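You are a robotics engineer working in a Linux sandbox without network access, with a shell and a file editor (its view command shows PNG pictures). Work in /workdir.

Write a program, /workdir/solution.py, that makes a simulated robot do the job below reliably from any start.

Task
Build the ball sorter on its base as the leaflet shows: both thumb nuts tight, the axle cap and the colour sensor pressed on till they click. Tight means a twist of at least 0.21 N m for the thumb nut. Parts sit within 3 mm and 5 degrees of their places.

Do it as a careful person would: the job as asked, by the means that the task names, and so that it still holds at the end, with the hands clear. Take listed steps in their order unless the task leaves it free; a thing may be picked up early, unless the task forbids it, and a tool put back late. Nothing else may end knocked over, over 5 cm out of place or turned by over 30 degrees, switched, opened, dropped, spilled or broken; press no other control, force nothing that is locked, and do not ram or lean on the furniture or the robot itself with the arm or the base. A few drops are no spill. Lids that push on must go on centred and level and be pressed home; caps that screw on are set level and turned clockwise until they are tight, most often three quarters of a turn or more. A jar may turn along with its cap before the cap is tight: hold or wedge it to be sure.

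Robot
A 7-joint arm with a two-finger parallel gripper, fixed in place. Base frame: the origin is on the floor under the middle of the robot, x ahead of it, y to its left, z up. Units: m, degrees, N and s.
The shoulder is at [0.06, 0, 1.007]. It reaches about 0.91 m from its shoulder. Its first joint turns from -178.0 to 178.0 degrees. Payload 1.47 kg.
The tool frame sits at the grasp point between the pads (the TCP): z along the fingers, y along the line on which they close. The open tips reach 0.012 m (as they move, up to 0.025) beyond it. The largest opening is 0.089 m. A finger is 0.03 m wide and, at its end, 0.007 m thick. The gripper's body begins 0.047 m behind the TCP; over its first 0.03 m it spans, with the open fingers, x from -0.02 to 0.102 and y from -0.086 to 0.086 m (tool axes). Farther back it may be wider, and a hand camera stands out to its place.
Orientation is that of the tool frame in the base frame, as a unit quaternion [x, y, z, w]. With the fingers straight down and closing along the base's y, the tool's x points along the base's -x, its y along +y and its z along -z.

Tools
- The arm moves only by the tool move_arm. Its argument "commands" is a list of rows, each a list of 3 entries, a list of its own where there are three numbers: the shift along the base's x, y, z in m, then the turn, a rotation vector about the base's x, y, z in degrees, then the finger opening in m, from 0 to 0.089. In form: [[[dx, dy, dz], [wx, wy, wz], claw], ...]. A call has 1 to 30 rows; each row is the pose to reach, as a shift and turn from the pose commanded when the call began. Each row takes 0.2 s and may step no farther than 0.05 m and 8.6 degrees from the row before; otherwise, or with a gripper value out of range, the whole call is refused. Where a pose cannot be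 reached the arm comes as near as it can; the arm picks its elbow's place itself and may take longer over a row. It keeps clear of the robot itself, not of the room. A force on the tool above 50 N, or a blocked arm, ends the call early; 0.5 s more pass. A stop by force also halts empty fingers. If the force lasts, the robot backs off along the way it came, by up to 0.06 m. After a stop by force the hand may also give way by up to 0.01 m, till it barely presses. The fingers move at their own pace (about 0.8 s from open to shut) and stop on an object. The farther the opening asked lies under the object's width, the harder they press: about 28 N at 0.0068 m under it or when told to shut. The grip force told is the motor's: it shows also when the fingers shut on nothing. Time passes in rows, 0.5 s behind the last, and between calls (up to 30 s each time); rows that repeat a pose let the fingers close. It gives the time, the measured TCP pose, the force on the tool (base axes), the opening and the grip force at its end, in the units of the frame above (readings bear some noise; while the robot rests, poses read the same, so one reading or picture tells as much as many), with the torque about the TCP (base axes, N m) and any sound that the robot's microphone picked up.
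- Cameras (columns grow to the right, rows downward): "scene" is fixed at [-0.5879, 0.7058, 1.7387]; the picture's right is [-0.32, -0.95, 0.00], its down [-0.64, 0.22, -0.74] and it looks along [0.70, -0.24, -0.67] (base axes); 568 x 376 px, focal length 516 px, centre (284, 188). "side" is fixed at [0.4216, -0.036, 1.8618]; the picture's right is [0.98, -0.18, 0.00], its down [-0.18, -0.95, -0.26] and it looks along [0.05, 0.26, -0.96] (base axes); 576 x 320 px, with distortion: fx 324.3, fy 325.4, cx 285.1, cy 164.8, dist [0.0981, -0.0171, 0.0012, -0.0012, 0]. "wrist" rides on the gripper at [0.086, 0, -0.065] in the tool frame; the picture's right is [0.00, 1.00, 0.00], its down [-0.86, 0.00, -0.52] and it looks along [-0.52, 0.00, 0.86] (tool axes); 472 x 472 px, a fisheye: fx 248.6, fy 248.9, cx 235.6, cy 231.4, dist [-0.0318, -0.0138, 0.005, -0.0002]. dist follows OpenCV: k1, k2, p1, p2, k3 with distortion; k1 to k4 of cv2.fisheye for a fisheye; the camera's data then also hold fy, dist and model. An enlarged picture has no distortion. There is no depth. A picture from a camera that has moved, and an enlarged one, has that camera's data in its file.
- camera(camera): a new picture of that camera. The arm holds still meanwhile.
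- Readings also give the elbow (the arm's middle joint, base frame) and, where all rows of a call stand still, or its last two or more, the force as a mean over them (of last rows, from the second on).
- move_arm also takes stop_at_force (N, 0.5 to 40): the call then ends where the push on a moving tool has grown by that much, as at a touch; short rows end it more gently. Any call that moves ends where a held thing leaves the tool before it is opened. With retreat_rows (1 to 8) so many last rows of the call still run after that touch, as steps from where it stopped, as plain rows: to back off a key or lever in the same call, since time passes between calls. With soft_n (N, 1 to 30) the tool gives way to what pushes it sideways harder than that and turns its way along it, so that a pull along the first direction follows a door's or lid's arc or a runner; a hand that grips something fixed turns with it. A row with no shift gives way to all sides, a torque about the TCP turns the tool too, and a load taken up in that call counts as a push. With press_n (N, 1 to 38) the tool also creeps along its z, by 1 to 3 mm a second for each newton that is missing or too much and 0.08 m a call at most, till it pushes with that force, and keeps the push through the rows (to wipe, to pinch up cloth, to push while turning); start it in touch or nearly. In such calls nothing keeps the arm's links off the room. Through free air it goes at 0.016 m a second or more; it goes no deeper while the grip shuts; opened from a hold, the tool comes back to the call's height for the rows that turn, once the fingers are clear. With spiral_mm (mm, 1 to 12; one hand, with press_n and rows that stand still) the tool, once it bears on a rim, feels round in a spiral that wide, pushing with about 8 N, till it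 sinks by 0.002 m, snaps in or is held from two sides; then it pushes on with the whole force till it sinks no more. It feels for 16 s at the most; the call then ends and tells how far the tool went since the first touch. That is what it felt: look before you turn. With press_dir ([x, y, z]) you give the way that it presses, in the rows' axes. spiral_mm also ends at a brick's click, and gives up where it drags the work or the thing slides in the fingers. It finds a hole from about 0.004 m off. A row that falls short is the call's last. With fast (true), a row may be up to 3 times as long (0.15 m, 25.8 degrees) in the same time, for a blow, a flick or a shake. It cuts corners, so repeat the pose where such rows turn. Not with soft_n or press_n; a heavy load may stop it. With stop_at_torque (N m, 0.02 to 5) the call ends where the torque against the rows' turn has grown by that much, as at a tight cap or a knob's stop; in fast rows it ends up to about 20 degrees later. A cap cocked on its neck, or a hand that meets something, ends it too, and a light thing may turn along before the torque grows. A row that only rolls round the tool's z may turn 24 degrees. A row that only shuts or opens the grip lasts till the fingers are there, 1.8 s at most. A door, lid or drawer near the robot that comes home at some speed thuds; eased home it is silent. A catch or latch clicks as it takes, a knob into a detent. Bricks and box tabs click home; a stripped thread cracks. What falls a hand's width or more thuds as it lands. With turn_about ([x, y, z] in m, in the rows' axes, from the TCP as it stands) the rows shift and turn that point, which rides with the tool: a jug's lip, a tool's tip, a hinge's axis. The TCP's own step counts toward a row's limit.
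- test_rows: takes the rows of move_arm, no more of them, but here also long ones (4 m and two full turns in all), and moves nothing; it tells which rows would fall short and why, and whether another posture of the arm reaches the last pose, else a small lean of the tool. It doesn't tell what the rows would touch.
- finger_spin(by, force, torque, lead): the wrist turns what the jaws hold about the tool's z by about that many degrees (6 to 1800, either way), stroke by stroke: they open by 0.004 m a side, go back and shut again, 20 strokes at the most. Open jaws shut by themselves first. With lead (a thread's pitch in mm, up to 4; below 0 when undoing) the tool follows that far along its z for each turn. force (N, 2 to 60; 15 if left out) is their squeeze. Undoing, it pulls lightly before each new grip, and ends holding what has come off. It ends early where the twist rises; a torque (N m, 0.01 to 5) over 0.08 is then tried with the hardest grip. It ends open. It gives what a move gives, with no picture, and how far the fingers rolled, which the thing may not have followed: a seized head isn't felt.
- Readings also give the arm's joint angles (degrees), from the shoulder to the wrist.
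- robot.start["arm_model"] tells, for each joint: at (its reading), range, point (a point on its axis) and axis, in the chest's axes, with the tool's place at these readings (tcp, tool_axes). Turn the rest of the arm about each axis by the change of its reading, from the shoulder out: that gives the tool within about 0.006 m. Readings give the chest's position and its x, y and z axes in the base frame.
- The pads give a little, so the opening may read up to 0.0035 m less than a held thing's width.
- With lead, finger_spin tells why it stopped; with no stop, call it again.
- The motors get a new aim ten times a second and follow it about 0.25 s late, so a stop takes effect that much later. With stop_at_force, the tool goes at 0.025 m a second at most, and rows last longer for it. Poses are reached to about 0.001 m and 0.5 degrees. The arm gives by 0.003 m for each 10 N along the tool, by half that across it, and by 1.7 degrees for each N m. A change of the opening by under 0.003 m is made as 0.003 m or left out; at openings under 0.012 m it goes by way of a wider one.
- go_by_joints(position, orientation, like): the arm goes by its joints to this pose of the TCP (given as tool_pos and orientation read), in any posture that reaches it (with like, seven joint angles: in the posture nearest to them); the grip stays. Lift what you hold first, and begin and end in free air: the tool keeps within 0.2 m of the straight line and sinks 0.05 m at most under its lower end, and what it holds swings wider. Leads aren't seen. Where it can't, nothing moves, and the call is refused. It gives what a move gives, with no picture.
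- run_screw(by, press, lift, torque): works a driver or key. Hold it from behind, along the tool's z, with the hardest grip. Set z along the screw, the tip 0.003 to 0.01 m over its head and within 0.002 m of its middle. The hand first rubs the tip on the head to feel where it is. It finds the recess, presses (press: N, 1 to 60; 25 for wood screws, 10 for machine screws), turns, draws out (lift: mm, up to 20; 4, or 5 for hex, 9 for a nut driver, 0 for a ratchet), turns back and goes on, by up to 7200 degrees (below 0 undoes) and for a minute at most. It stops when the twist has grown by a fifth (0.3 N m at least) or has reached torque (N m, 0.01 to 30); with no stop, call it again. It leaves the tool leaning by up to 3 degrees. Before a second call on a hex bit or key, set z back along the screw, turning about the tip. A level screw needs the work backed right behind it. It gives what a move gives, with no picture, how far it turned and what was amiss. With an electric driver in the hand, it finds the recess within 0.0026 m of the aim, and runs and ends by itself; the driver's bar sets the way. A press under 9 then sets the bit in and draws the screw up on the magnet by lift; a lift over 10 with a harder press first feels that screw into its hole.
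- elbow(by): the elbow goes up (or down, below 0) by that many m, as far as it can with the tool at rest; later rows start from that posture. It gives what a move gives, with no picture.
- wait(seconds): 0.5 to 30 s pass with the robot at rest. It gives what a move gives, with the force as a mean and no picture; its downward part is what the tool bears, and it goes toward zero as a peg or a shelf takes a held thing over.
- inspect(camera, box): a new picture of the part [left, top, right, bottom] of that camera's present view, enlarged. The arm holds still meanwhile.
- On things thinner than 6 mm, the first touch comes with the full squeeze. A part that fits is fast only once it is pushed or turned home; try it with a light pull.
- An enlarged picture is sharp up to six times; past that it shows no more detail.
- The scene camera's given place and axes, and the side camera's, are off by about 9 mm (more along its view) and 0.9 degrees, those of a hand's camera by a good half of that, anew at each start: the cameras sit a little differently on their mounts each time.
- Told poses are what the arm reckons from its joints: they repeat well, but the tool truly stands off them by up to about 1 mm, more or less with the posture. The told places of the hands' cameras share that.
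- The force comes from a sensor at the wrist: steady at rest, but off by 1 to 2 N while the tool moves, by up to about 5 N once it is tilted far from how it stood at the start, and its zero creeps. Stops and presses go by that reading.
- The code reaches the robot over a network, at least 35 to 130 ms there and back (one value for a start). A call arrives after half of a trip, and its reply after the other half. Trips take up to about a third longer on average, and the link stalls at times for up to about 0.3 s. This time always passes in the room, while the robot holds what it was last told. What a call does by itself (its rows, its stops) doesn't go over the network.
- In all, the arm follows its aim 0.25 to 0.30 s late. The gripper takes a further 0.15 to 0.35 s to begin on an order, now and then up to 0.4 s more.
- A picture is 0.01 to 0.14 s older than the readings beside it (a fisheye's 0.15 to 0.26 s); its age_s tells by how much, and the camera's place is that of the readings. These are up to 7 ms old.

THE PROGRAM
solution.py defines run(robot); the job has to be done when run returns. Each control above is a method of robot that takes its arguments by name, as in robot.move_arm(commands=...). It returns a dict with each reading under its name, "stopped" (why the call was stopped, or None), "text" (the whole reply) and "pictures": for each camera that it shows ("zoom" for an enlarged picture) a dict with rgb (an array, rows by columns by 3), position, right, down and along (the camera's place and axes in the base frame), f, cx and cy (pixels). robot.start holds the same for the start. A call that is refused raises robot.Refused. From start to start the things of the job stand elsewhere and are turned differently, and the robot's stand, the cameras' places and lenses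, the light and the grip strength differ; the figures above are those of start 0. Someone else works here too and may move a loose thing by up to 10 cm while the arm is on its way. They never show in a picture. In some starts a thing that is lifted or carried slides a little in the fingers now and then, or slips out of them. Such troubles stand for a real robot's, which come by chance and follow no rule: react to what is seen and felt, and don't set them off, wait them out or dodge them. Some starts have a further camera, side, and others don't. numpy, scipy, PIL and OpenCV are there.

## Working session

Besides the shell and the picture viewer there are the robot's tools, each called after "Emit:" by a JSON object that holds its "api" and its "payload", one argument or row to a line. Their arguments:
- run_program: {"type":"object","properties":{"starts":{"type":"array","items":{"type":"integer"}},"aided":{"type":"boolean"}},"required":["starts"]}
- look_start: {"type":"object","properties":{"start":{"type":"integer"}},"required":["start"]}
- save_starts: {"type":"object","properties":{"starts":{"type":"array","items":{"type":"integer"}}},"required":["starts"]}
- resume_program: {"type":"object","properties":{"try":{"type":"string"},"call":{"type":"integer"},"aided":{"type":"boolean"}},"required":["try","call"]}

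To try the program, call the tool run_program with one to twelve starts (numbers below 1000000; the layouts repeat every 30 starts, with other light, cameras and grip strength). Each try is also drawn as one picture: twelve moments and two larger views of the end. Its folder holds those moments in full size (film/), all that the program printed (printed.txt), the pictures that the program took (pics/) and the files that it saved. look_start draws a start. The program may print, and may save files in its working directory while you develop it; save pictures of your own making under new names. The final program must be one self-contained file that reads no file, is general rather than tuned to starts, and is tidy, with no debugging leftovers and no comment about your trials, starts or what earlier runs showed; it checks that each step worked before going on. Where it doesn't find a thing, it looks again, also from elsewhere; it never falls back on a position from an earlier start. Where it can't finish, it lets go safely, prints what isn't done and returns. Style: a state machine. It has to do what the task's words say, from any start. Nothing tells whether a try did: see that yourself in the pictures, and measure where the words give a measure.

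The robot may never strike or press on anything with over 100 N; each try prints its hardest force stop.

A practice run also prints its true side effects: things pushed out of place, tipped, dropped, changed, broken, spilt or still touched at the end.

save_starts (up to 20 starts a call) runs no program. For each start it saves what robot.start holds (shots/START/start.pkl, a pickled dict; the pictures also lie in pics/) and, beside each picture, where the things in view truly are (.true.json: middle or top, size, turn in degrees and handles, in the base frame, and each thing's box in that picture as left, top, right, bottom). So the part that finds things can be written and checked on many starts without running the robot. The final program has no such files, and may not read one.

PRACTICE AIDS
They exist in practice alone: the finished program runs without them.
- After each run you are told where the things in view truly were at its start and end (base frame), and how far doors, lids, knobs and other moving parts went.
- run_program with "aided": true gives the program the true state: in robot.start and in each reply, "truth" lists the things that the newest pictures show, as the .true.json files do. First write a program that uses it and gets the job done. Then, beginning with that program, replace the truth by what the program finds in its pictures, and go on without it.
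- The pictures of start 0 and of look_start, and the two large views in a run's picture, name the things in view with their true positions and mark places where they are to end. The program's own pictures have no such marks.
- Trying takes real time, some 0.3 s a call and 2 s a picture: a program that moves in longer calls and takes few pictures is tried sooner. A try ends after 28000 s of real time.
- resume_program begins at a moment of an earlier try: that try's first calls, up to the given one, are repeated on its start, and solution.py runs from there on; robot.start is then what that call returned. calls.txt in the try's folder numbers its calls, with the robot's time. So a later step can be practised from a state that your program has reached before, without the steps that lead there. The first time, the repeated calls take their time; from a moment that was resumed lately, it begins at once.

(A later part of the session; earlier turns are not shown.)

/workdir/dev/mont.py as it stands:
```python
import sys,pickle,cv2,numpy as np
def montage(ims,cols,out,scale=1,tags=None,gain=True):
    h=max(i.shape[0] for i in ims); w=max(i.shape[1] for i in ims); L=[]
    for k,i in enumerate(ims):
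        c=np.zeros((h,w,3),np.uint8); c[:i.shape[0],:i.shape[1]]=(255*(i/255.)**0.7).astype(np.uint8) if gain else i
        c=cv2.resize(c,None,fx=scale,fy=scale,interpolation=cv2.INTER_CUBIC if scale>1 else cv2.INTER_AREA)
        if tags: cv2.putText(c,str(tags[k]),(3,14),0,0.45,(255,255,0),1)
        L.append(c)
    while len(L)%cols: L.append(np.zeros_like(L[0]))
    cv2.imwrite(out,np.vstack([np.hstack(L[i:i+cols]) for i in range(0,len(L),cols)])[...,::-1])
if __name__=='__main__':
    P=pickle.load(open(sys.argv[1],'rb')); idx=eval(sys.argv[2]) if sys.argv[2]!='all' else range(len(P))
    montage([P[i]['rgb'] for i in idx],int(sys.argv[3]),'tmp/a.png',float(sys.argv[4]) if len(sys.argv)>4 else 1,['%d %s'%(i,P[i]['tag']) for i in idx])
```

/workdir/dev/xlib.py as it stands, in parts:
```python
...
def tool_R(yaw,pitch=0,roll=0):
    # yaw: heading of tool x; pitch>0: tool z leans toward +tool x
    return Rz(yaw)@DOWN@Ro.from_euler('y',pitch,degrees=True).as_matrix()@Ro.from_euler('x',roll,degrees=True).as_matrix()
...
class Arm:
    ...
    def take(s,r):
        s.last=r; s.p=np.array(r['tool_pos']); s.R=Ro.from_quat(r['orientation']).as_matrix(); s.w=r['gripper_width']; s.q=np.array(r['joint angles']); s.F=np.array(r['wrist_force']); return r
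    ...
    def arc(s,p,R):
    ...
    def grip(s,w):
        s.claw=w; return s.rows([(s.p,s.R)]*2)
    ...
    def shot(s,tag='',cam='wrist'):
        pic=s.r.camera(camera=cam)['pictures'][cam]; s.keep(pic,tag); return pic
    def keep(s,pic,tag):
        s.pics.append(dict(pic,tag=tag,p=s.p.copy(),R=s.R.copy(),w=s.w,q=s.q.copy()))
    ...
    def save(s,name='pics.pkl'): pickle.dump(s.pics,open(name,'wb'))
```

Emit:
{"api": "run_program", "payload": {
  "starts": [1]
}}

```text
start 1: the program ran to its end; ended at 214 s after 135 calls; force stops 0; side effects: none; picture: runs/007_start1/film.png
truly, at the start (base frame, m): motor middle [0.635, 0.057, 0.763], turned 108.0 degrees; small gear middle [0.373, 0.368, 0.75], turned 2.0 degrees; large gear middle [0.432, 0.305, 0.761], turned -175.0 degrees; chute middle [0.375, 0.132, 0.769], turned -40.0 degrees; catch cup middle [0.288, -0.188, 0.754], turned 46.0 degrees; chute middle [0.622, 0.409, 0.769], turned 61.0 degrees; catch cup middle [0.442, -0.254, 0.754], turned -65.0 degrees; chute middle [0.728, 0.194, 0.769], turned -176.0 degrees; catch cup middle [0.328, -0.299, 0.754], turned 29.0 degrees; pillar middle [0.695, 0.361, 0.771], turned -160.0 degrees; pillar middle [0.46, 0.186, 0.771], turned -44.0 degrees; deck plate middle [0.603, -0.399, 0.765], turned -71.0 degrees; pocket disc middle [0.571, 0.158, 0.754], turned -90.0 degrees; feed tube middle [0.353, -0.454, 0.763], turned -152.0 degrees; hopper middle [0.581, 0.317, 0.761], turned 128.0 degrees; sensor bracket middle [0.313, -0.051, 0.76], turned -151.0 degrees
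truly, at the end (base frame, m): motor middle [0.635, 0.057, 0.763], turned 108.0 degrees; small gear middle [0.373, 0.368, 0.75], turned 2.0 degrees; large gear middle [0.432, 0.305, 0.761], turned -175.0 degrees; chute middle [0.375, 0.132, 0.769], turned -40.0 degrees; catch cup middle [0.288, -0.188, 0.754], turned 46.0 degrees; chute middle [0.622, 0.409, 0.769], turned 61.0 degrees; catch cup middle [0.442, -0.254, 0.754], turned -65.0 degrees; chute middle [0.728, 0.194, 0.769], turned -176.0 degrees; catch cup middle [0.328, -0.299, 0.754], turned 29.0 degrees; pillar middle [0.695, 0.361, 0.771], turned -160.0 degrees; pillar middle [0.46, 0.186, 0.771], turned -44.0 degrees; deck plate middle [0.603, -0.399, 0.765], turned -71.0 degrees; pocket disc middle [0.571, 0.158, 0.754], turned -90.0 degrees; feed tube middle [0.353, -0.454, 0.763], turned -152.0 degrees; hopper middle [0.581, 0.317, 0.761], turned 128.0 degrees; sensor bracket middle [0.313, -0.051, 0.76], turned -151.0 degrees
213.9
```

```bash
cd /workdir; d=$(ls -d runs/* | tail -1); echo $d; python3 dev/mont.py $d/pics.pkl "[15,16,19,20,23,24,27,28,29,30,31,35,39,40,43,44]" 4 0.85
```

```text
runs/007_start1
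```

View /workdir/tmp/a.png

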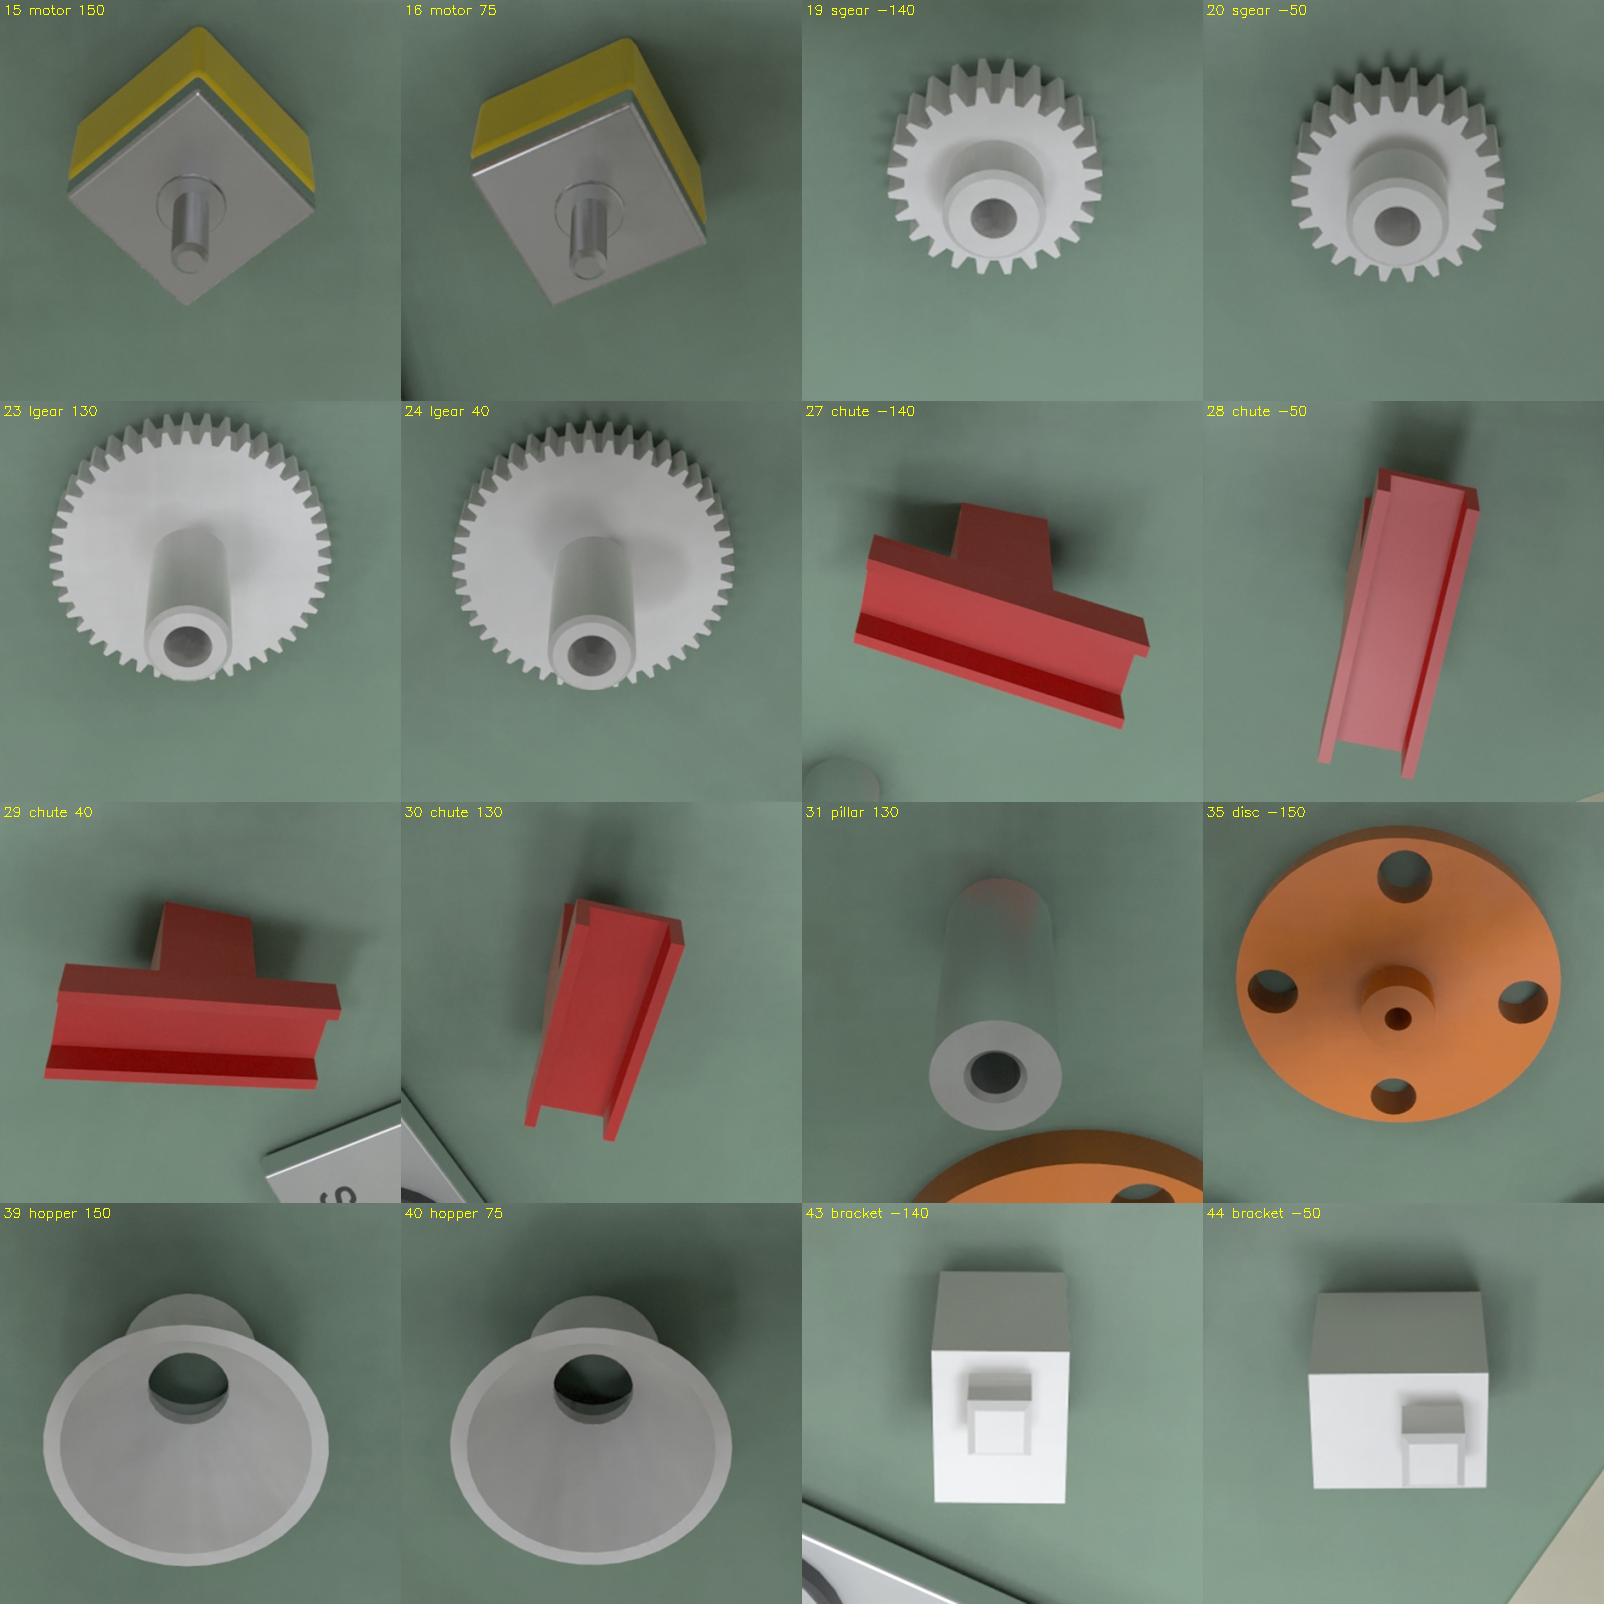

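```bash
cd /workdir; d=runs/007_start1; python3 dev/mont.py $d/pics.pkl "[47,51,52,53,55,56,57,58,59,63,67,69,1,4,2,71]" 4 0.85
```

```text
(no output)
```

View /workdir/tmp/a.png

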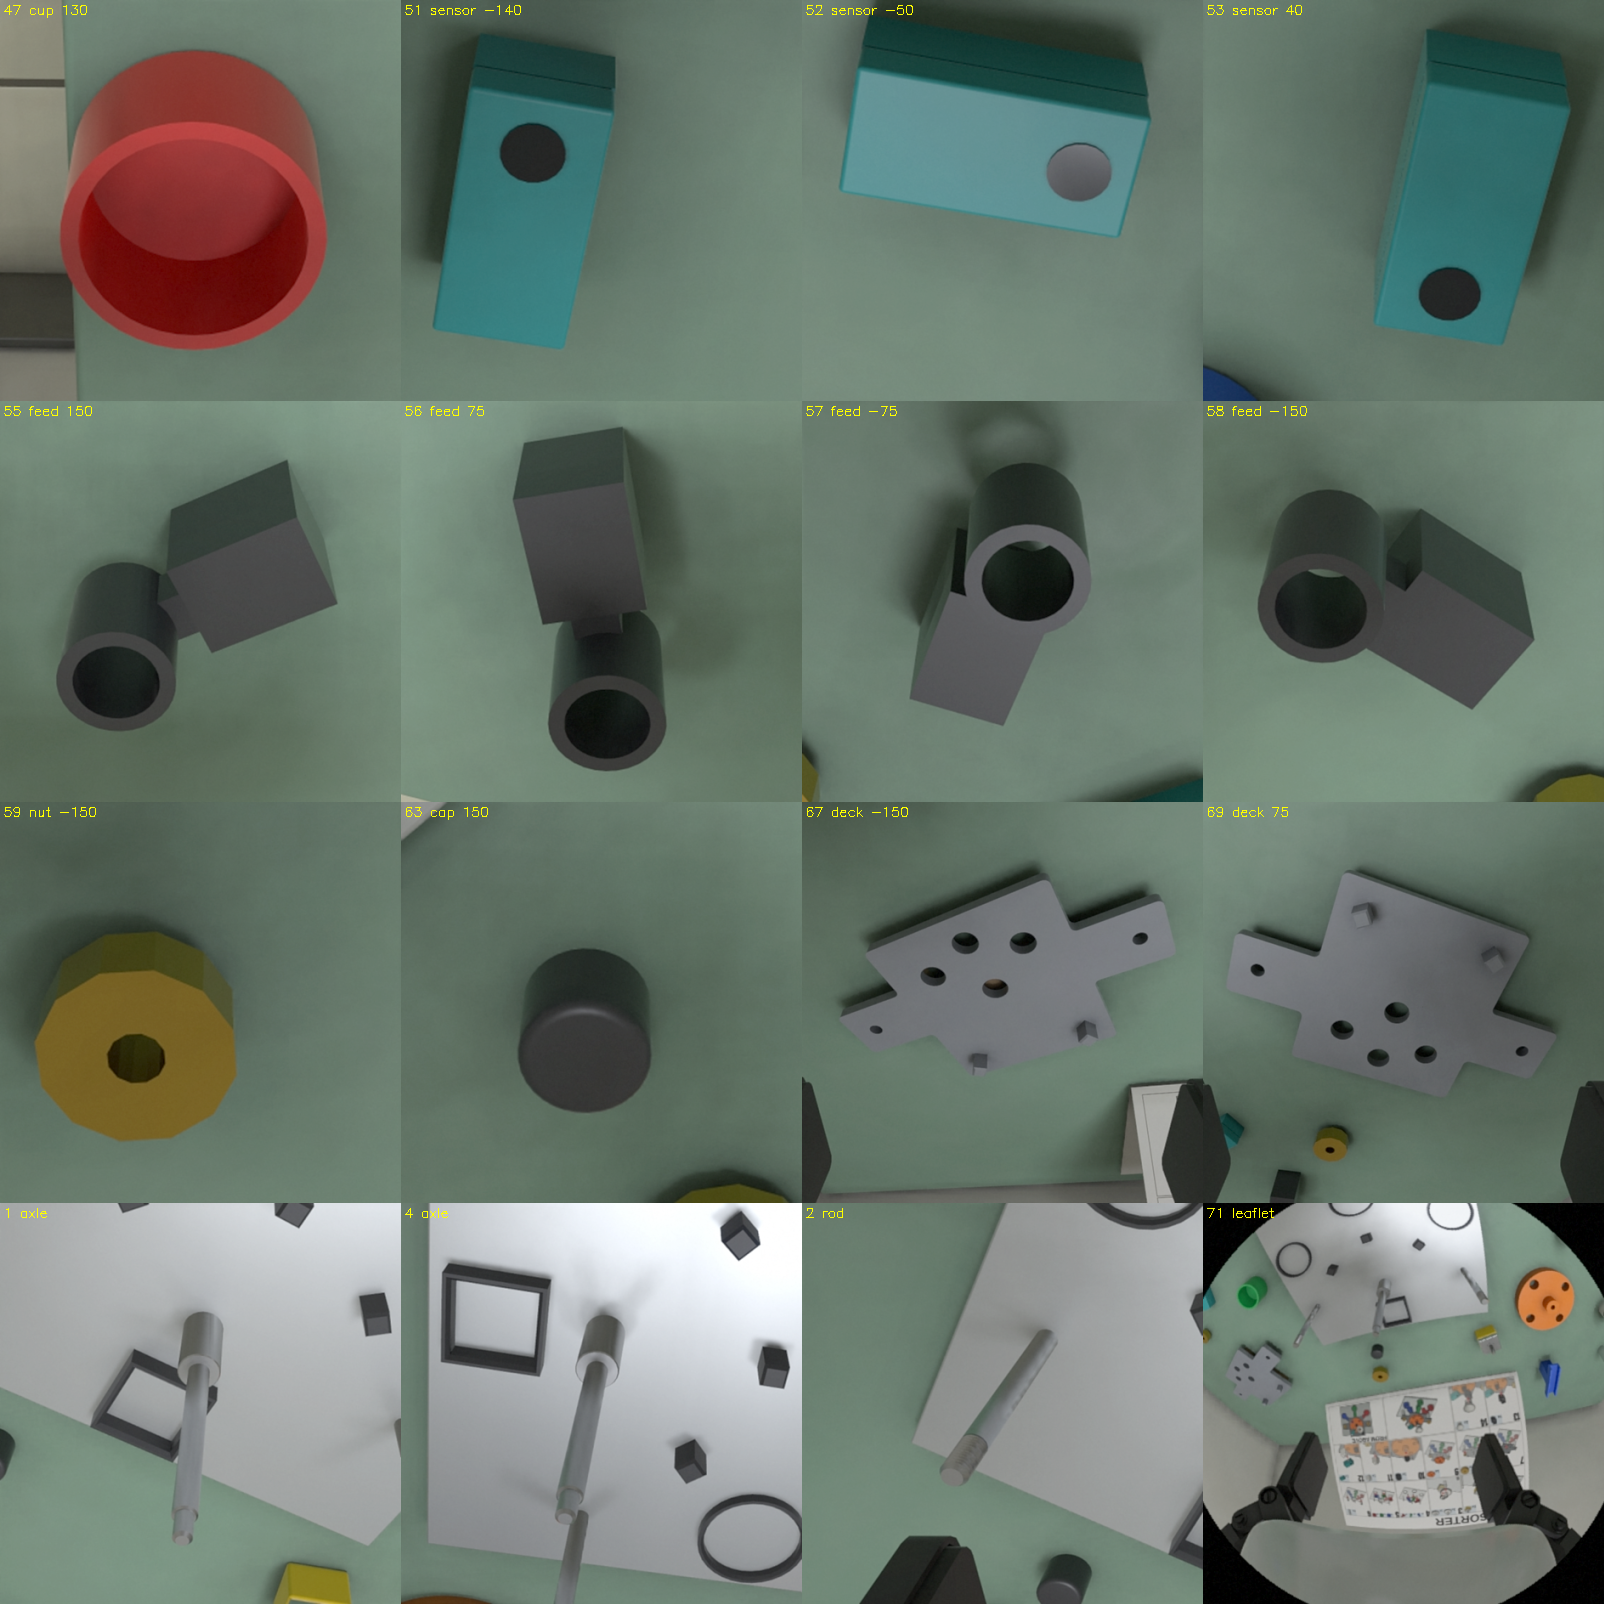

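```bash
cd /workdir; cat > dev/x3.py <<'EOF'
def run(robot):
    a=Arm(robot)
    r=a.take(robot.go_by_joints(position=[0.45,0,1.05],orientation=list(Ro.from_matrix(tool_R(0)).as_quat()),like=[0,-10,0,110,0,80,0]))
    a.arc([0.66,-0.10,0.93],tool_R(165,-25)); a.grip(0.0)
    a.arc([0.68,-0.08,0.93],tool_R(165,-35))
    pic=a.shot('leaflet')
    for b in ([110,150,200,240],[190,150,280,240],[280,150,370,240],[110,200,200,290],[150,200,240,290],[220,200,310,290],[300,200,390,290]):
        a.keep(robot.inspect(camera='wrist',box=b)['pictures']['zoom'],str(b))
    a.save()
EOF
cat dev/xlib.py dev/x3.py > solution.py
```

```text
(no output)
```

Emit:
{"api": "run_program", "payload": {
  "starts": [1]
}}

```text
start 1: the program ran to its end; ended at 14 s after 13 calls; force stops 0; side effects: none; picture: runs/008_start1/film.png
truly, at the start (base frame, m): motor middle [0.635, 0.057, 0.763], turned 108.0 degrees; small gear middle [0.373, 0.368, 0.75], turned 2.0 degrees; large gear middle [0.432, 0.305, 0.761], turned -175.0 degrees; chute middle [0.375, 0.132, 0.769], turned -40.0 degrees; catch cup middle [0.288, -0.188, 0.754], turned 46.0 degrees; chute middle [0.622, 0.409, 0.769], turned 61.0 degrees; catch cup middle [0.442, -0.254, 0.754], turned -65.0 degrees; chute middle [0.728, 0.194, 0.769], turned -176.0 degrees; catch cup middle [0.328, -0.299, 0.754], turned 29.0 degrees; pillar middle [0.695, 0.361, 0.771], turned -160.0 degrees; pillar middle [0.46, 0.186, 0.771], turned -44.0 degrees; deck plate middle [0.603, -0.399, 0.765], turned -71.0 degrees; pocket disc middle [0.571, 0.158, 0.754], turned -90.0 degrees; feed tube middle [0.353, -0.454, 0.763], turned -152.0 degrees; hopper middle [0.581, 0.317, 0.761], turned 128.0 degrees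; sensor bracket middle [0.313, -0.051, 0.76], turned -151.0 degrees
truly, at the end (base frame, m): motor middle [0.635, 0.057, 0.763], turned 108.0 degrees; small gear middle [0.373, 0.368, 0.75], turned 2.0 degrees; large gear middle [0.432, 0.305, 0.761], turned -175.0 degrees; chute middle [0.375, 0.132, 0.769], turned -40.0 degrees; catch cup middle [0.288, -0.188, 0.754], turned 46.0 degrees; chute middle [0.622, 0.409, 0.769], turned 61.0 degrees; catch cup middle [0.442, -0.254, 0.754], turned -65.0 degrees; chute middle [0.728, 0.194, 0.769], turned -176.0 degrees; catch cup middle [0.328, -0.299, 0.754], turned 29.0 degrees; pillar middle [0.695, 0.361, 0.771], turned -160.0 degrees; pillar middle [0.46, 0.186, 0.771], turned -44.0 degrees; deck plate middle [0.603, -0.399, 0.765], turned -71.0 degrees; pocket disc middle [0.571, 0.158, 0.754], turned -90.0 degrees; feed tube middle [0.353, -0.454, 0.763], turned -152.0 degrees; hopper middle [0.581, 0.317, 0.761], turned 128.0 degrees; sensor bracket middle [0.313, -0.051, 0.76], turned -151.0 degrees
```

```bash
cd /workdir; d=$(ls -d runs/* | tail -1); python3 -c "
import pickle,sys
sys.path.insert(0,'dev')
from mont import montage
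P=pickle.load(open('$d/pics.pkl','rb'))
montage([p['rgb'][::-1,::-1] for p in P],4,'tmp/a.png',1,[p['tag'] for p in P])"
```

```text
(no output)
```

View /workdir/tmp/a.png

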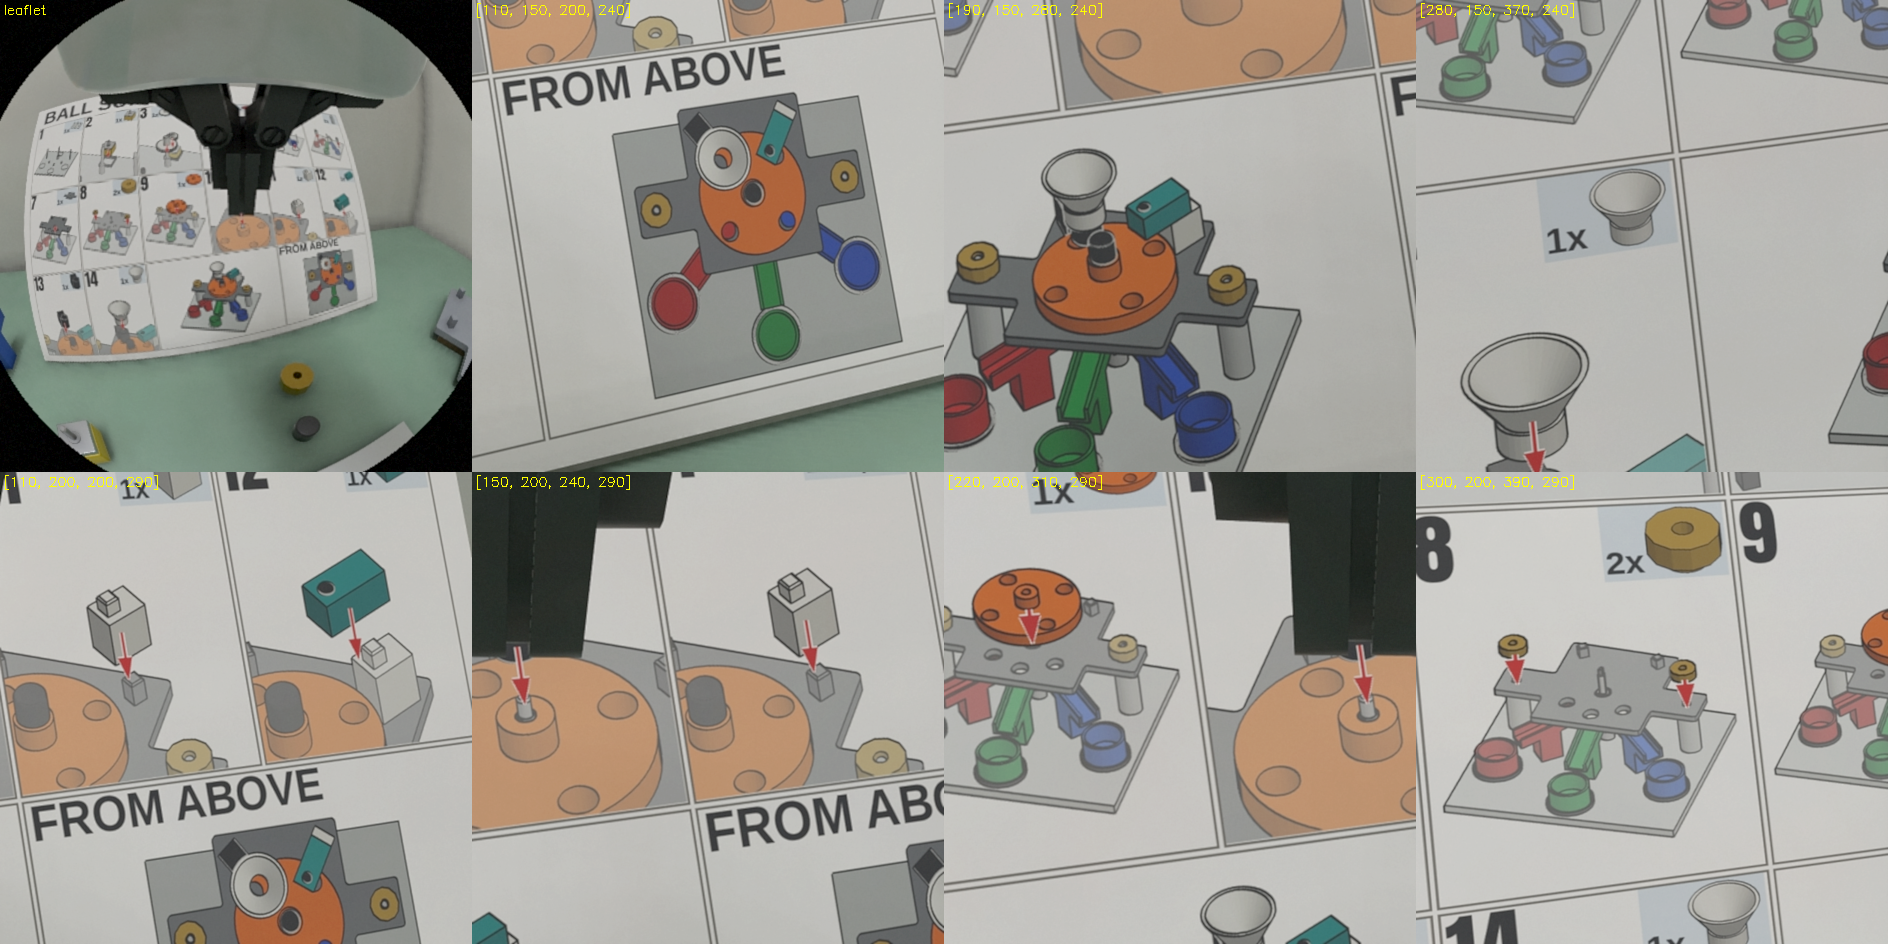

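```bash
cd /workdir; cat > tmp/ortho.py <<'EOF'
import pickle,cv2,numpy as np,sys
sys.path.insert(0,'dev')
from mont import montage
def ortho(p,O,yaw,half,res,grid=0.01):
    n=int(2*half/res); g=(np.arange(n)+.5)*res-half
    c,s=np.cos(np.radians(yaw)),np.sin(np.radians(yaw))
    U,V=np.meshgrid(g,-g); X=np.stack([O[0]+c*U-s*V,O[1]+s*U+c*V,np.full_like(U,O[2])],-1)-p['position']
    z=X@p['along']; u=X@p['right']/z*p['f']+p['cx']-.5; v=X@p['down']/z*p['f']+p['cy']-.5
    im=cv2.remap(p['rgb'],u.astype('f4'),v.astype('f4'),cv2.INTER_CUBIC)
    for k in np.arange(-int(half/grid),int(half/grid)+1):
        q=int((k*grid+half)/res); col=(255,0,0) if k==0 else (0,0,255) if k%5==0 else (90,90,200)
        im[q if q<n else -1,::3]=col; im[::3,q if q<n else -1]=col
    return im
if __name__=='__main__':
    P=pickle.load(open('runs/007_start1/pics.pkl','rb'))
    montage([ortho(P[6],[0.511,-0.071,0.748],-90,0.16,0.0004),ortho(P[69],[0.603,-0.399,0.762],-71,0.16,0.0004)],2,'tmp/a.png',1)
EOF
python3 tmp/ortho.py
```

```text
(no output)
```

View /workdir/tmp/a.png

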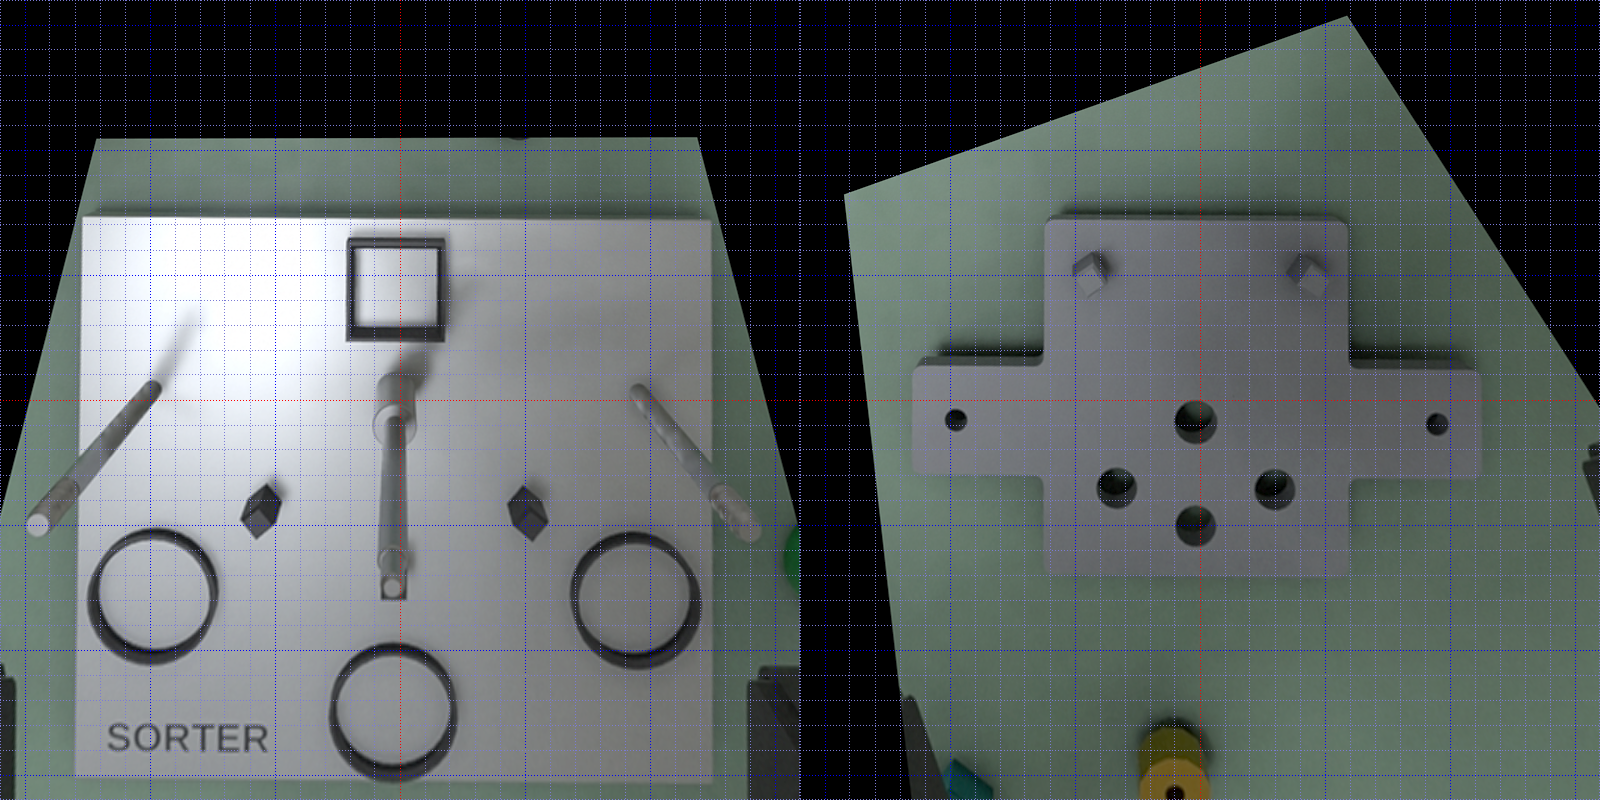

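```bash
cd /workdir; cat > dev/geo.py <<'EOF'
import cv2
import numpy as np
from scipy.spatial.transform import Rotation

MM = 0.001


def pose(shift=(0, 0, 0), yaw=0.0, turn=None):
    T = np.eye(4)
    T[:3, :3] = Rotation.from_rotvec((0, 0, yaw) if turn is None else turn, degrees=True).as_matrix()
    T[:3, 3] = shift
    return T


def apply(T, points):
    return np.asarray(points, float) @ T[:3, :3].T + T[:3, 3]


def inverse(T):
    return np.linalg.inv(T)


def unit(v):
    return v / (np.linalg.norm(v, axis=-1, keepdims=True) + 1e-12)


class Shape:
    """A triangle mesh that knows the two face normals at each of its edges."""

    def __init__(self, points, faces, edges, normals):
        self.points, self.faces, self.edges, self.normals = points, faces, edges, normals
        self.sharp = np.sum(normals[:, 0] * normals[:, 1], axis=1) < 0.88

    def __add__(self, other):
        n = len(self.points)
        return Shape(np.vstack([self.points, other.points]), np.vstack([self.faces, other.faces + n]),
                     np.vstack([self.edges, other.edges + n]), np.vstack([self.normals, other.normals]))

    def moved(self, T):
        return Shape(apply(T, self.points), self.faces, self.edges, self.normals @ T[:3, :3].T)

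    def at(self, x=0.0, y=0.0, z=0.0, yaw=0.0):
        return self.moved(pose(np.array([x, y, z]) * MM, yaw))

    def turned(self, yaw):
        return self.at(yaw=yaw)


def loft(rings, hollow=False):
    """Skins counter-clockwise rings (mm) from the bottom up; a hollow body returns to its first ring."""
    m, n = len(rings), len(rings[0])
    points, faces = np.vstack(rings) * MM, []
    for r in range(m if hollow else m - 1):
        a, b = r * n, (r + 1) % m * n
        for i in range(n):
            j = (i + 1) % n
            faces += [(a + i, a + j, b + j), (a + i, b + j, b + i)]
    if not hollow:
        cap = [f for i in range(n // 2 - 1) for f in ((i, i + 1, n - 2 - i), (i, n - 2 - i, n - 1 - i))]
        faces += [f[::-1] for f in cap] + [tuple(k + (m - 1) * n for k in f) for f in cap]
    faces = np.array(faces)
    corner = points[faces]
    normal = unit(np.cross(corner[:, 1] - corner[:, 0], corner[:, 2] - corner[:, 0]))
    sides = {}
    for face, nrm in zip(faces.tolist(), normal):
        for k in range(3):
            sides.setdefault(tuple(sorted((face[k], face[k - 1]))), []).append(nrm)
    edges = [e for e, s in sides.items() if len(s) == 2 and s[0] @ s[1] < 0.9995]
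    return Shape(points, faces, np.array(edges), np.array([sides[e] for e in edges]))


def circle(radius, z, n=36):
    a = np.arange(n) * 2 * np.pi / n
    return np.stack([radius * np.cos(a), radius * np.sin(a), np.full(n, float(z))], axis=1)


def rectangle(length, width, z):
    return np.array([(sx * length / 2, sy * width / 2, z) for sx, sy in ((1, -1), (1, 1), (-1, 1), (-1, -1))], float)


def lathe(profile, hollow=False, n=36):
    return loft([circle(r, z, n) for r, z in profile], hollow)


def tube(outer, inner, z0, z1, n=36):
    return lathe([(outer, z0), (outer, z1), (inner, z1), (inner, z0)], True, n)


def block(length, width, z0, z1):
    return loft([rectangle(length, width, z0), rectangle(length, width, z1)])


def peg(side, z0, z1, chamfer):
    tip = side - 2 * chamfer
    return loft([rectangle(side, side, z0), rectangle(side, side, z1 - chamfer), rectangle(tip, tip, z1)])


def mark(ring):
    """A flat outline on an upward face, such as the mouth of a hole."""
    n = len(ring)
    shape = Shape(ring * MM, np.zeros((0, 3), int), np.array([(i, (i + 1) % n) for i in range(n)]),
                  np.tile([[0, 0, 1.0], [0, 0, -0.0]], (n, 1, 1)))
    return shape


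class Picture:
    """A picture without distortion; `told` is the camera's pose as the robot gives it."""

    def __init__(self, data, correction=None):
        self.rgb = data["rgb"]
        self.f, self.centre = data["f"], np.array([data["cx"], data["cy"]]) - 0.5
        self.size = np.array(self.rgb.shape[1::-1])
        self.told = pose(data["position"])
        self.told[:3, :3] = Rotation.from_matrix(np.stack([data["right"], data["down"], data["along"]], 1)).as_matrix()
        self.camera = self.told if correction is None else self.told @ correction
        self.tone = cv2.GaussianBlur(np.log(self.rgb.astype(np.float32) + 40), (0, 0), 0.9)
        self.blockers = []

    def pixels(self, local):
        return local[..., :2] / np.maximum(local[..., 2:], 1e-3) * self.f + self.centre

    def project(self, points):
        return self.pixels(apply(inverse(self.camera), points))

    def on_plane(self, uv, z):
        uv = np.asarray(uv, float)
        ray = np.concatenate([(uv - self.centre) / self.f, np.ones(uv.shape[:-1] + (1,))], -1) @ self.camera[:3, :3].T
        return self.camera[:3, 3] + ray * (z - self.camera[2, 3]) / np.minimum(ray[..., 2:], -1e-3)

    def hidden(self, local, triangles):
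        """Tells which points lie behind any of the triangles (all in the camera's frame)."""
        normal = np.cross(triangles[:, 1] - triangles[:, 0], triangles[:, 2] - triangles[:, 0])
        reach = np.sum(normal * triangles[:, 0], axis=1)
        flat, uv = self.pixels(triangles), self.pixels(local)
        use = (reach < 0) & (flat.max(1) > uv.min(0)).all(1) & (flat.min(1) < uv.max(0)).all(1)
        triangles, normal, reach = triangles[use], normal[use], reach[use]
        inside = np.ones((len(local), len(triangles)), bool)
        for k in range(3):
            inside &= local @ np.cross(triangles[:, k - 1], triangles[:, k]).T <= 0
        return (inside & ((local * (1 - 0.0006 / local[:, 2:])) @ normal.T < reach)).any(1)

    def outline(self, shape, T, spacing):
        """Samples the visible edges of a shape: which edge, where on it, the pixel and the edge's normal there."""
        to_camera = inverse(self.camera)
        V = apply(to_camera @ T, shape.points)
        a, b = V[shape.edges[:, 0]], V[shape.edges[:, 1]]
        front = np.einsum("eki,ei->ek", shape.normals @ (to_camera @ T)[:3, :3].T, a + b) < 0
        rim = front[:, 0] != front[:, 1]
        shown = np.flatnonzero((rim | (shape.sharp & front.any(1))) & (a[:, 2] > 0.02) & (b[:, 2] > 0.02))
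        run = self.pixels(b[shown]) - self.pixels(a[shown])
        length = np.linalg.norm(run, axis=1) + 1e-9
        ends = np.cumsum(length)
        spot = np.arange(spacing / 2, ends[-1] if len(ends) else 0, spacing)
        k = np.searchsorted(ends, spot)
        edge, t = shown[k], 1 - (ends[k] - spot) / length[k]
        local = a[edge] + (b[edge] - a[edge]) * t[:, None]
        uv, normal = self.pixels(local), unit(run[k])[:, ::-1] * (1, -1)
        keep = np.flatnonzero(((uv > 3) & (uv < self.size - 4)).all(1))
        if len(keep):
            triangles = [V[shape.faces]] + [apply(to_camera, tri) for tri in self.blockers]
            keep = keep[~self.hidden(local[keep], np.vstack(triangles))]
        return edge[keep], t[keep], uv[keep], normal[keep]

    def slopes(self, uv, normal, reach):
        """The change of colour across each sample, at whole pixels up to `reach` on either side."""
        steps = np.arange(-reach - 2, reach + 3)[None, :, None]
        profile = 0
        for side in (-2, 0, 2):
            at = ((uv + side * normal[:, ::-1] * (1, -1))[:, None] + steps * normal[:, None]).astype(np.float32)
            profile = profile + cv2.remap(self.tone, at[..., 0], at[..., 1], cv2.INTER_LINEAR,
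                                          borderMode=cv2.BORDER_REPLICATE) / 3
        change = profile[:, 2:] - profile[:, :-2]
        grey = change.mean(2, keepdims=True)
        return np.sqrt(grey[..., 0] ** 2 + 3 * np.mean((change - grey) ** 2, axis=2))

    def match(self, uv, normal, reach):
        """Finds the likeliest picture edge across each sample: its offset and a weight."""
        slope = self.slopes(uv, normal, reach)
        mid = slope[:, 1:-1]
        offsets = np.arange(-reach, reach + 1)
        strength = np.where((mid >= slope[:, :-2]) & (mid > slope[:, 2:]), mid ** 2 / (mid ** 2 + 0.05 ** 2), 0)
        best = np.argmax(strength * np.exp(-(offsets / (reach + 0.5)) ** 2), axis=1)
        rows = np.arange(len(uv))
        left, top, right = (slope[rows, best + k] for k in range(3))
        fine = np.clip((left - right) / (2 * np.minimum(left - 2 * top + right, -1e-6)), -0.5, 0.5)
        return offsets[best] + fine, strength[rows, best]
EOF
cat > dev/measure.py <<'EOF'
import sys,pickle; sys.path.insert(0,'dev')
from geo import *
from mont import montage
def fingers(d):
    T=np.eye(4); T[:3,:3]=d['R']; T[:3,3]=d['p']; w=d['w']*500
    s=block(40,40,-60,22).at(y=w+14)+block(40,40,-60,22).at(y=-w-14)
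    s=s.moved(T); return [s.points[s.faces]]
def measure(build,par,free,data,T0,corr=np.zeros(6),fit_corr=False,reaches=(12,8,5,3,3,2,2),slack=0.0004,fit_z=False,out=None):
    pics=[Picture(d) for d in data]
    for p,d in zip(pics,data): p.blockers=fingers(d)
    n=len(free); x=np.r_[[par[k] for k in free],np.zeros(4),corr*[1000,1000,1000,1,1,1],np.zeros(3*len(pics))]
    sig=np.r_[np.full(n,3.),10,10,5 if fit_z else 1e-3,20,np.array([5,5,5,.7,.7,.7])*(1 if fit_corr else 1e-4),np.full(3*len(pics),slack*1000)]; x0=x.copy()
    def state(x,sh=None):
        sh=sh or build(dict(par,**dict(zip(free,x[:n]))))
        T=pose(x[n:n+3]*MM)@T0@pose(yaw=x[n+3]); C=pose(x[n+4:n+7]*MM,turn=x[n+7:n+10])
        return sh,T,[pose(x[n+10+3*i:n+13+3*i]*MM)@p.told@C for i,p in enumerate(pics)]
    for reach in reaches:
        sh,T,cams=state(x); S=[]
        for p,c in zip(pics,cams):
            p.camera=c; e,t,uv,nr=p.outline(sh,T,4); o,w=p.match(uv,nr,reach); S.append((sh.edges[e],t,np.sum(uv*nr,1)+o,nr,w))
        def res(x,sh=None):
            sh,T,cams=state(x,sh)
            return np.concatenate([np.sum(p.pixels(apply(inverse(c)@T,sh.points[e[:,0]]*(1-t[:,None])+sh.points[e[:,1]]*t[:,None]))*nr,1)-g for p,c,(e,t,g,nr,w) in zip(pics,cams,S)])
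        r=res(x); J=np.stack([(res(x+np.eye(len(x))[i]*.01,None if i<n else sh)-r)/.01 for i in range(len(x))],1); w0=np.concatenate([s[4] for s in S]); dx=np.zeros(len(x))
        for it in range(6):
            rr=r+J@dx; w=w0/(1+(rr/(reach*.25))**2)**2*0.3
            H=J.T@(J*w[:,None])+np.diag(sig**-2.); dx=-np.linalg.solve(H,J.T@(w*r)+(x-x0)/sig**2)
        x=x+dx
    sd=np.sqrt(np.diag(np.linalg.inv(H))); sh,T,cams=state(x)
    print(' '.join('%s=%.2f(%.2f)'%(k,x[i],sd[i]) for i,k in enumerate(free)))
    print('  pos',T[:3,3].round(4),'yaw %.2f'%np.degrees(np.arctan2(T[1,0],T[0,0])),'rms %.2f'%np.sqrt(np.sum(w*rr**2)/w.sum()),'slack %.2f'%x[n+10:].std(), ('corr',x[n+4:n+10].round(3),sd[n+4:n+10].round(2)) if fit_corr else '')
    ims=[]
    for p,c in zip(pics,cams):
        p.camera=c; im=p.rgb.copy(); uv=p.outline(sh,T,4)[2]
        for u in uv: im[int(round(u[1])),int(round(u[0]))]=(255,0,255); im[int(round(u[1])),int(round(u[0]))+1]=(255,0,255)
        ims.append(im)
    return ims,x[n+4:n+10]*[.001,.001,.001,1,1,1],T
def base(p):
    s=block(p['bw'],p['b1']+p['b0'],-p['bt'],0).at(y=(p['b1']-p['b0'])/2)
    for k in(-1,0,1):
        s=s+tube(p['ro'],p['ri'],0,p['rh']).at(y=-p['rr']).turned(k*p['ang'])+peg(p['ps'],0,p['ph'],p['pc']).at(y=-p['pr']).turned(k*p['ang'])
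    s=s+loft([rectangle(p['mo'],p['mo'],0),rectangle(p['mo'],p['mo'],p['mh']),rectangle(p['mi'],p['mi'],p['mh']),rectangle(p['mi'],p['mi'],0)],True).at(y=p['my'])
    s=s+lathe([(p['a0'],0),(p['a0'],p['h0']),(p['a1'],p['h0']),(p['a1'],p['h1']),(p['a2'],p['h1']),(p['a2'],p['h2']-1),(p['a2']-1,p['h2'])],n=24)
    for k in(-1,1): s=s+lathe([(p['rod'],0),(p['rod'],p['rodh']-.5),(p['rod']-.5,p['rodh'])],n=24).at(x=k*p['rx'])
    return s
if __name__=='__main__':
    P=pickle.load(open('runs/007_start1/pics.pkl','rb'))
    par=dict(bw=256,b0=154,b1=74,bt=8,ro=26,ri=23.5,rh=5,rr=126,ang=50,ps=10,ph=12,pc=1,pr=70,mo=40,mi=34,mh=6,my=42,a0=8,h0=28,a1=4,h1=98,a2=3,h2=108,rod=4,rodh=82,rx=98)
    T0=pose([0.5135,-0.069,0.748],-90.4)
    ims,corr,T=measure(base,par,['bw','b0','b1','rr','pr','my'],P[0:15:3],T0,fit_corr=True,fit_z=True,reaches=(16,12,12,8,8,5,5,3))
    ims,corr,T=measure(base,par,list(par),P[0:15],T,corr,fit_corr=True,fit_z=True,reaches=(12,8,8,5,5,3,3,2,2))
    montage([ims[i] for i in(0,6,9,1,4,2)],3,'tmp/a.png',1.1)
EOF
time python3 dev/measure.py
```

```text
bw=262.08(0.27) b0=158.73(0.17) b1=71.52(0.11) rr=128.51(0.14) pr=69.93(0.14) my=43.91(0.12)
  pos [ 0.5169 -0.0706  0.7421] yaw -90.21 rms 0.29 slack 0.20 ('corr', array([ 2.462,  1.649, -6.17 ,  1.038, -0.17 , -0.201]), array([1.79, 1.84, 3.03, 0.04, 0.33, 0.56]))
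bw=257.74(1.81) b0=156.10(1.10) b1=70.35(0.50) bt=0.25(0.46) ro=24.58(0.18) ri=24.15(0.18) rh=7.12(0.10) rr=125.18(0.88) ang=49.99(0.02) ps=9.98(0.09) ph=13.84(0.15) pc=-0.04(0.05) pr=68.74(0.48) mo=39.33(0.28) mi=33.63(0.25) mh=9.17(0.12) my=43.07(0.31) a0=8.07(0.07) h0=29.45(0.28) a1=4.01(0.04) h1=100.38(0.72) a2=3.09(0.08) h2=105.75(0.77) rod=4.05(0.04) rodh=79.82(0.58) rx=98.98(0.70)
  pos [ 0.5162 -0.0706  0.7447] yaw -90.29 rms 0.21 slack 0.20 ('corr', array([ 2.762,  2.699, -3.14 ,  1.003, -0.22 , -0.143]), array([1.75, 1.88, 3.32, 0.03, 0.33, 0.56]))
real	0m7.680s
user	0m11.012s
sys	0m0.336s
```

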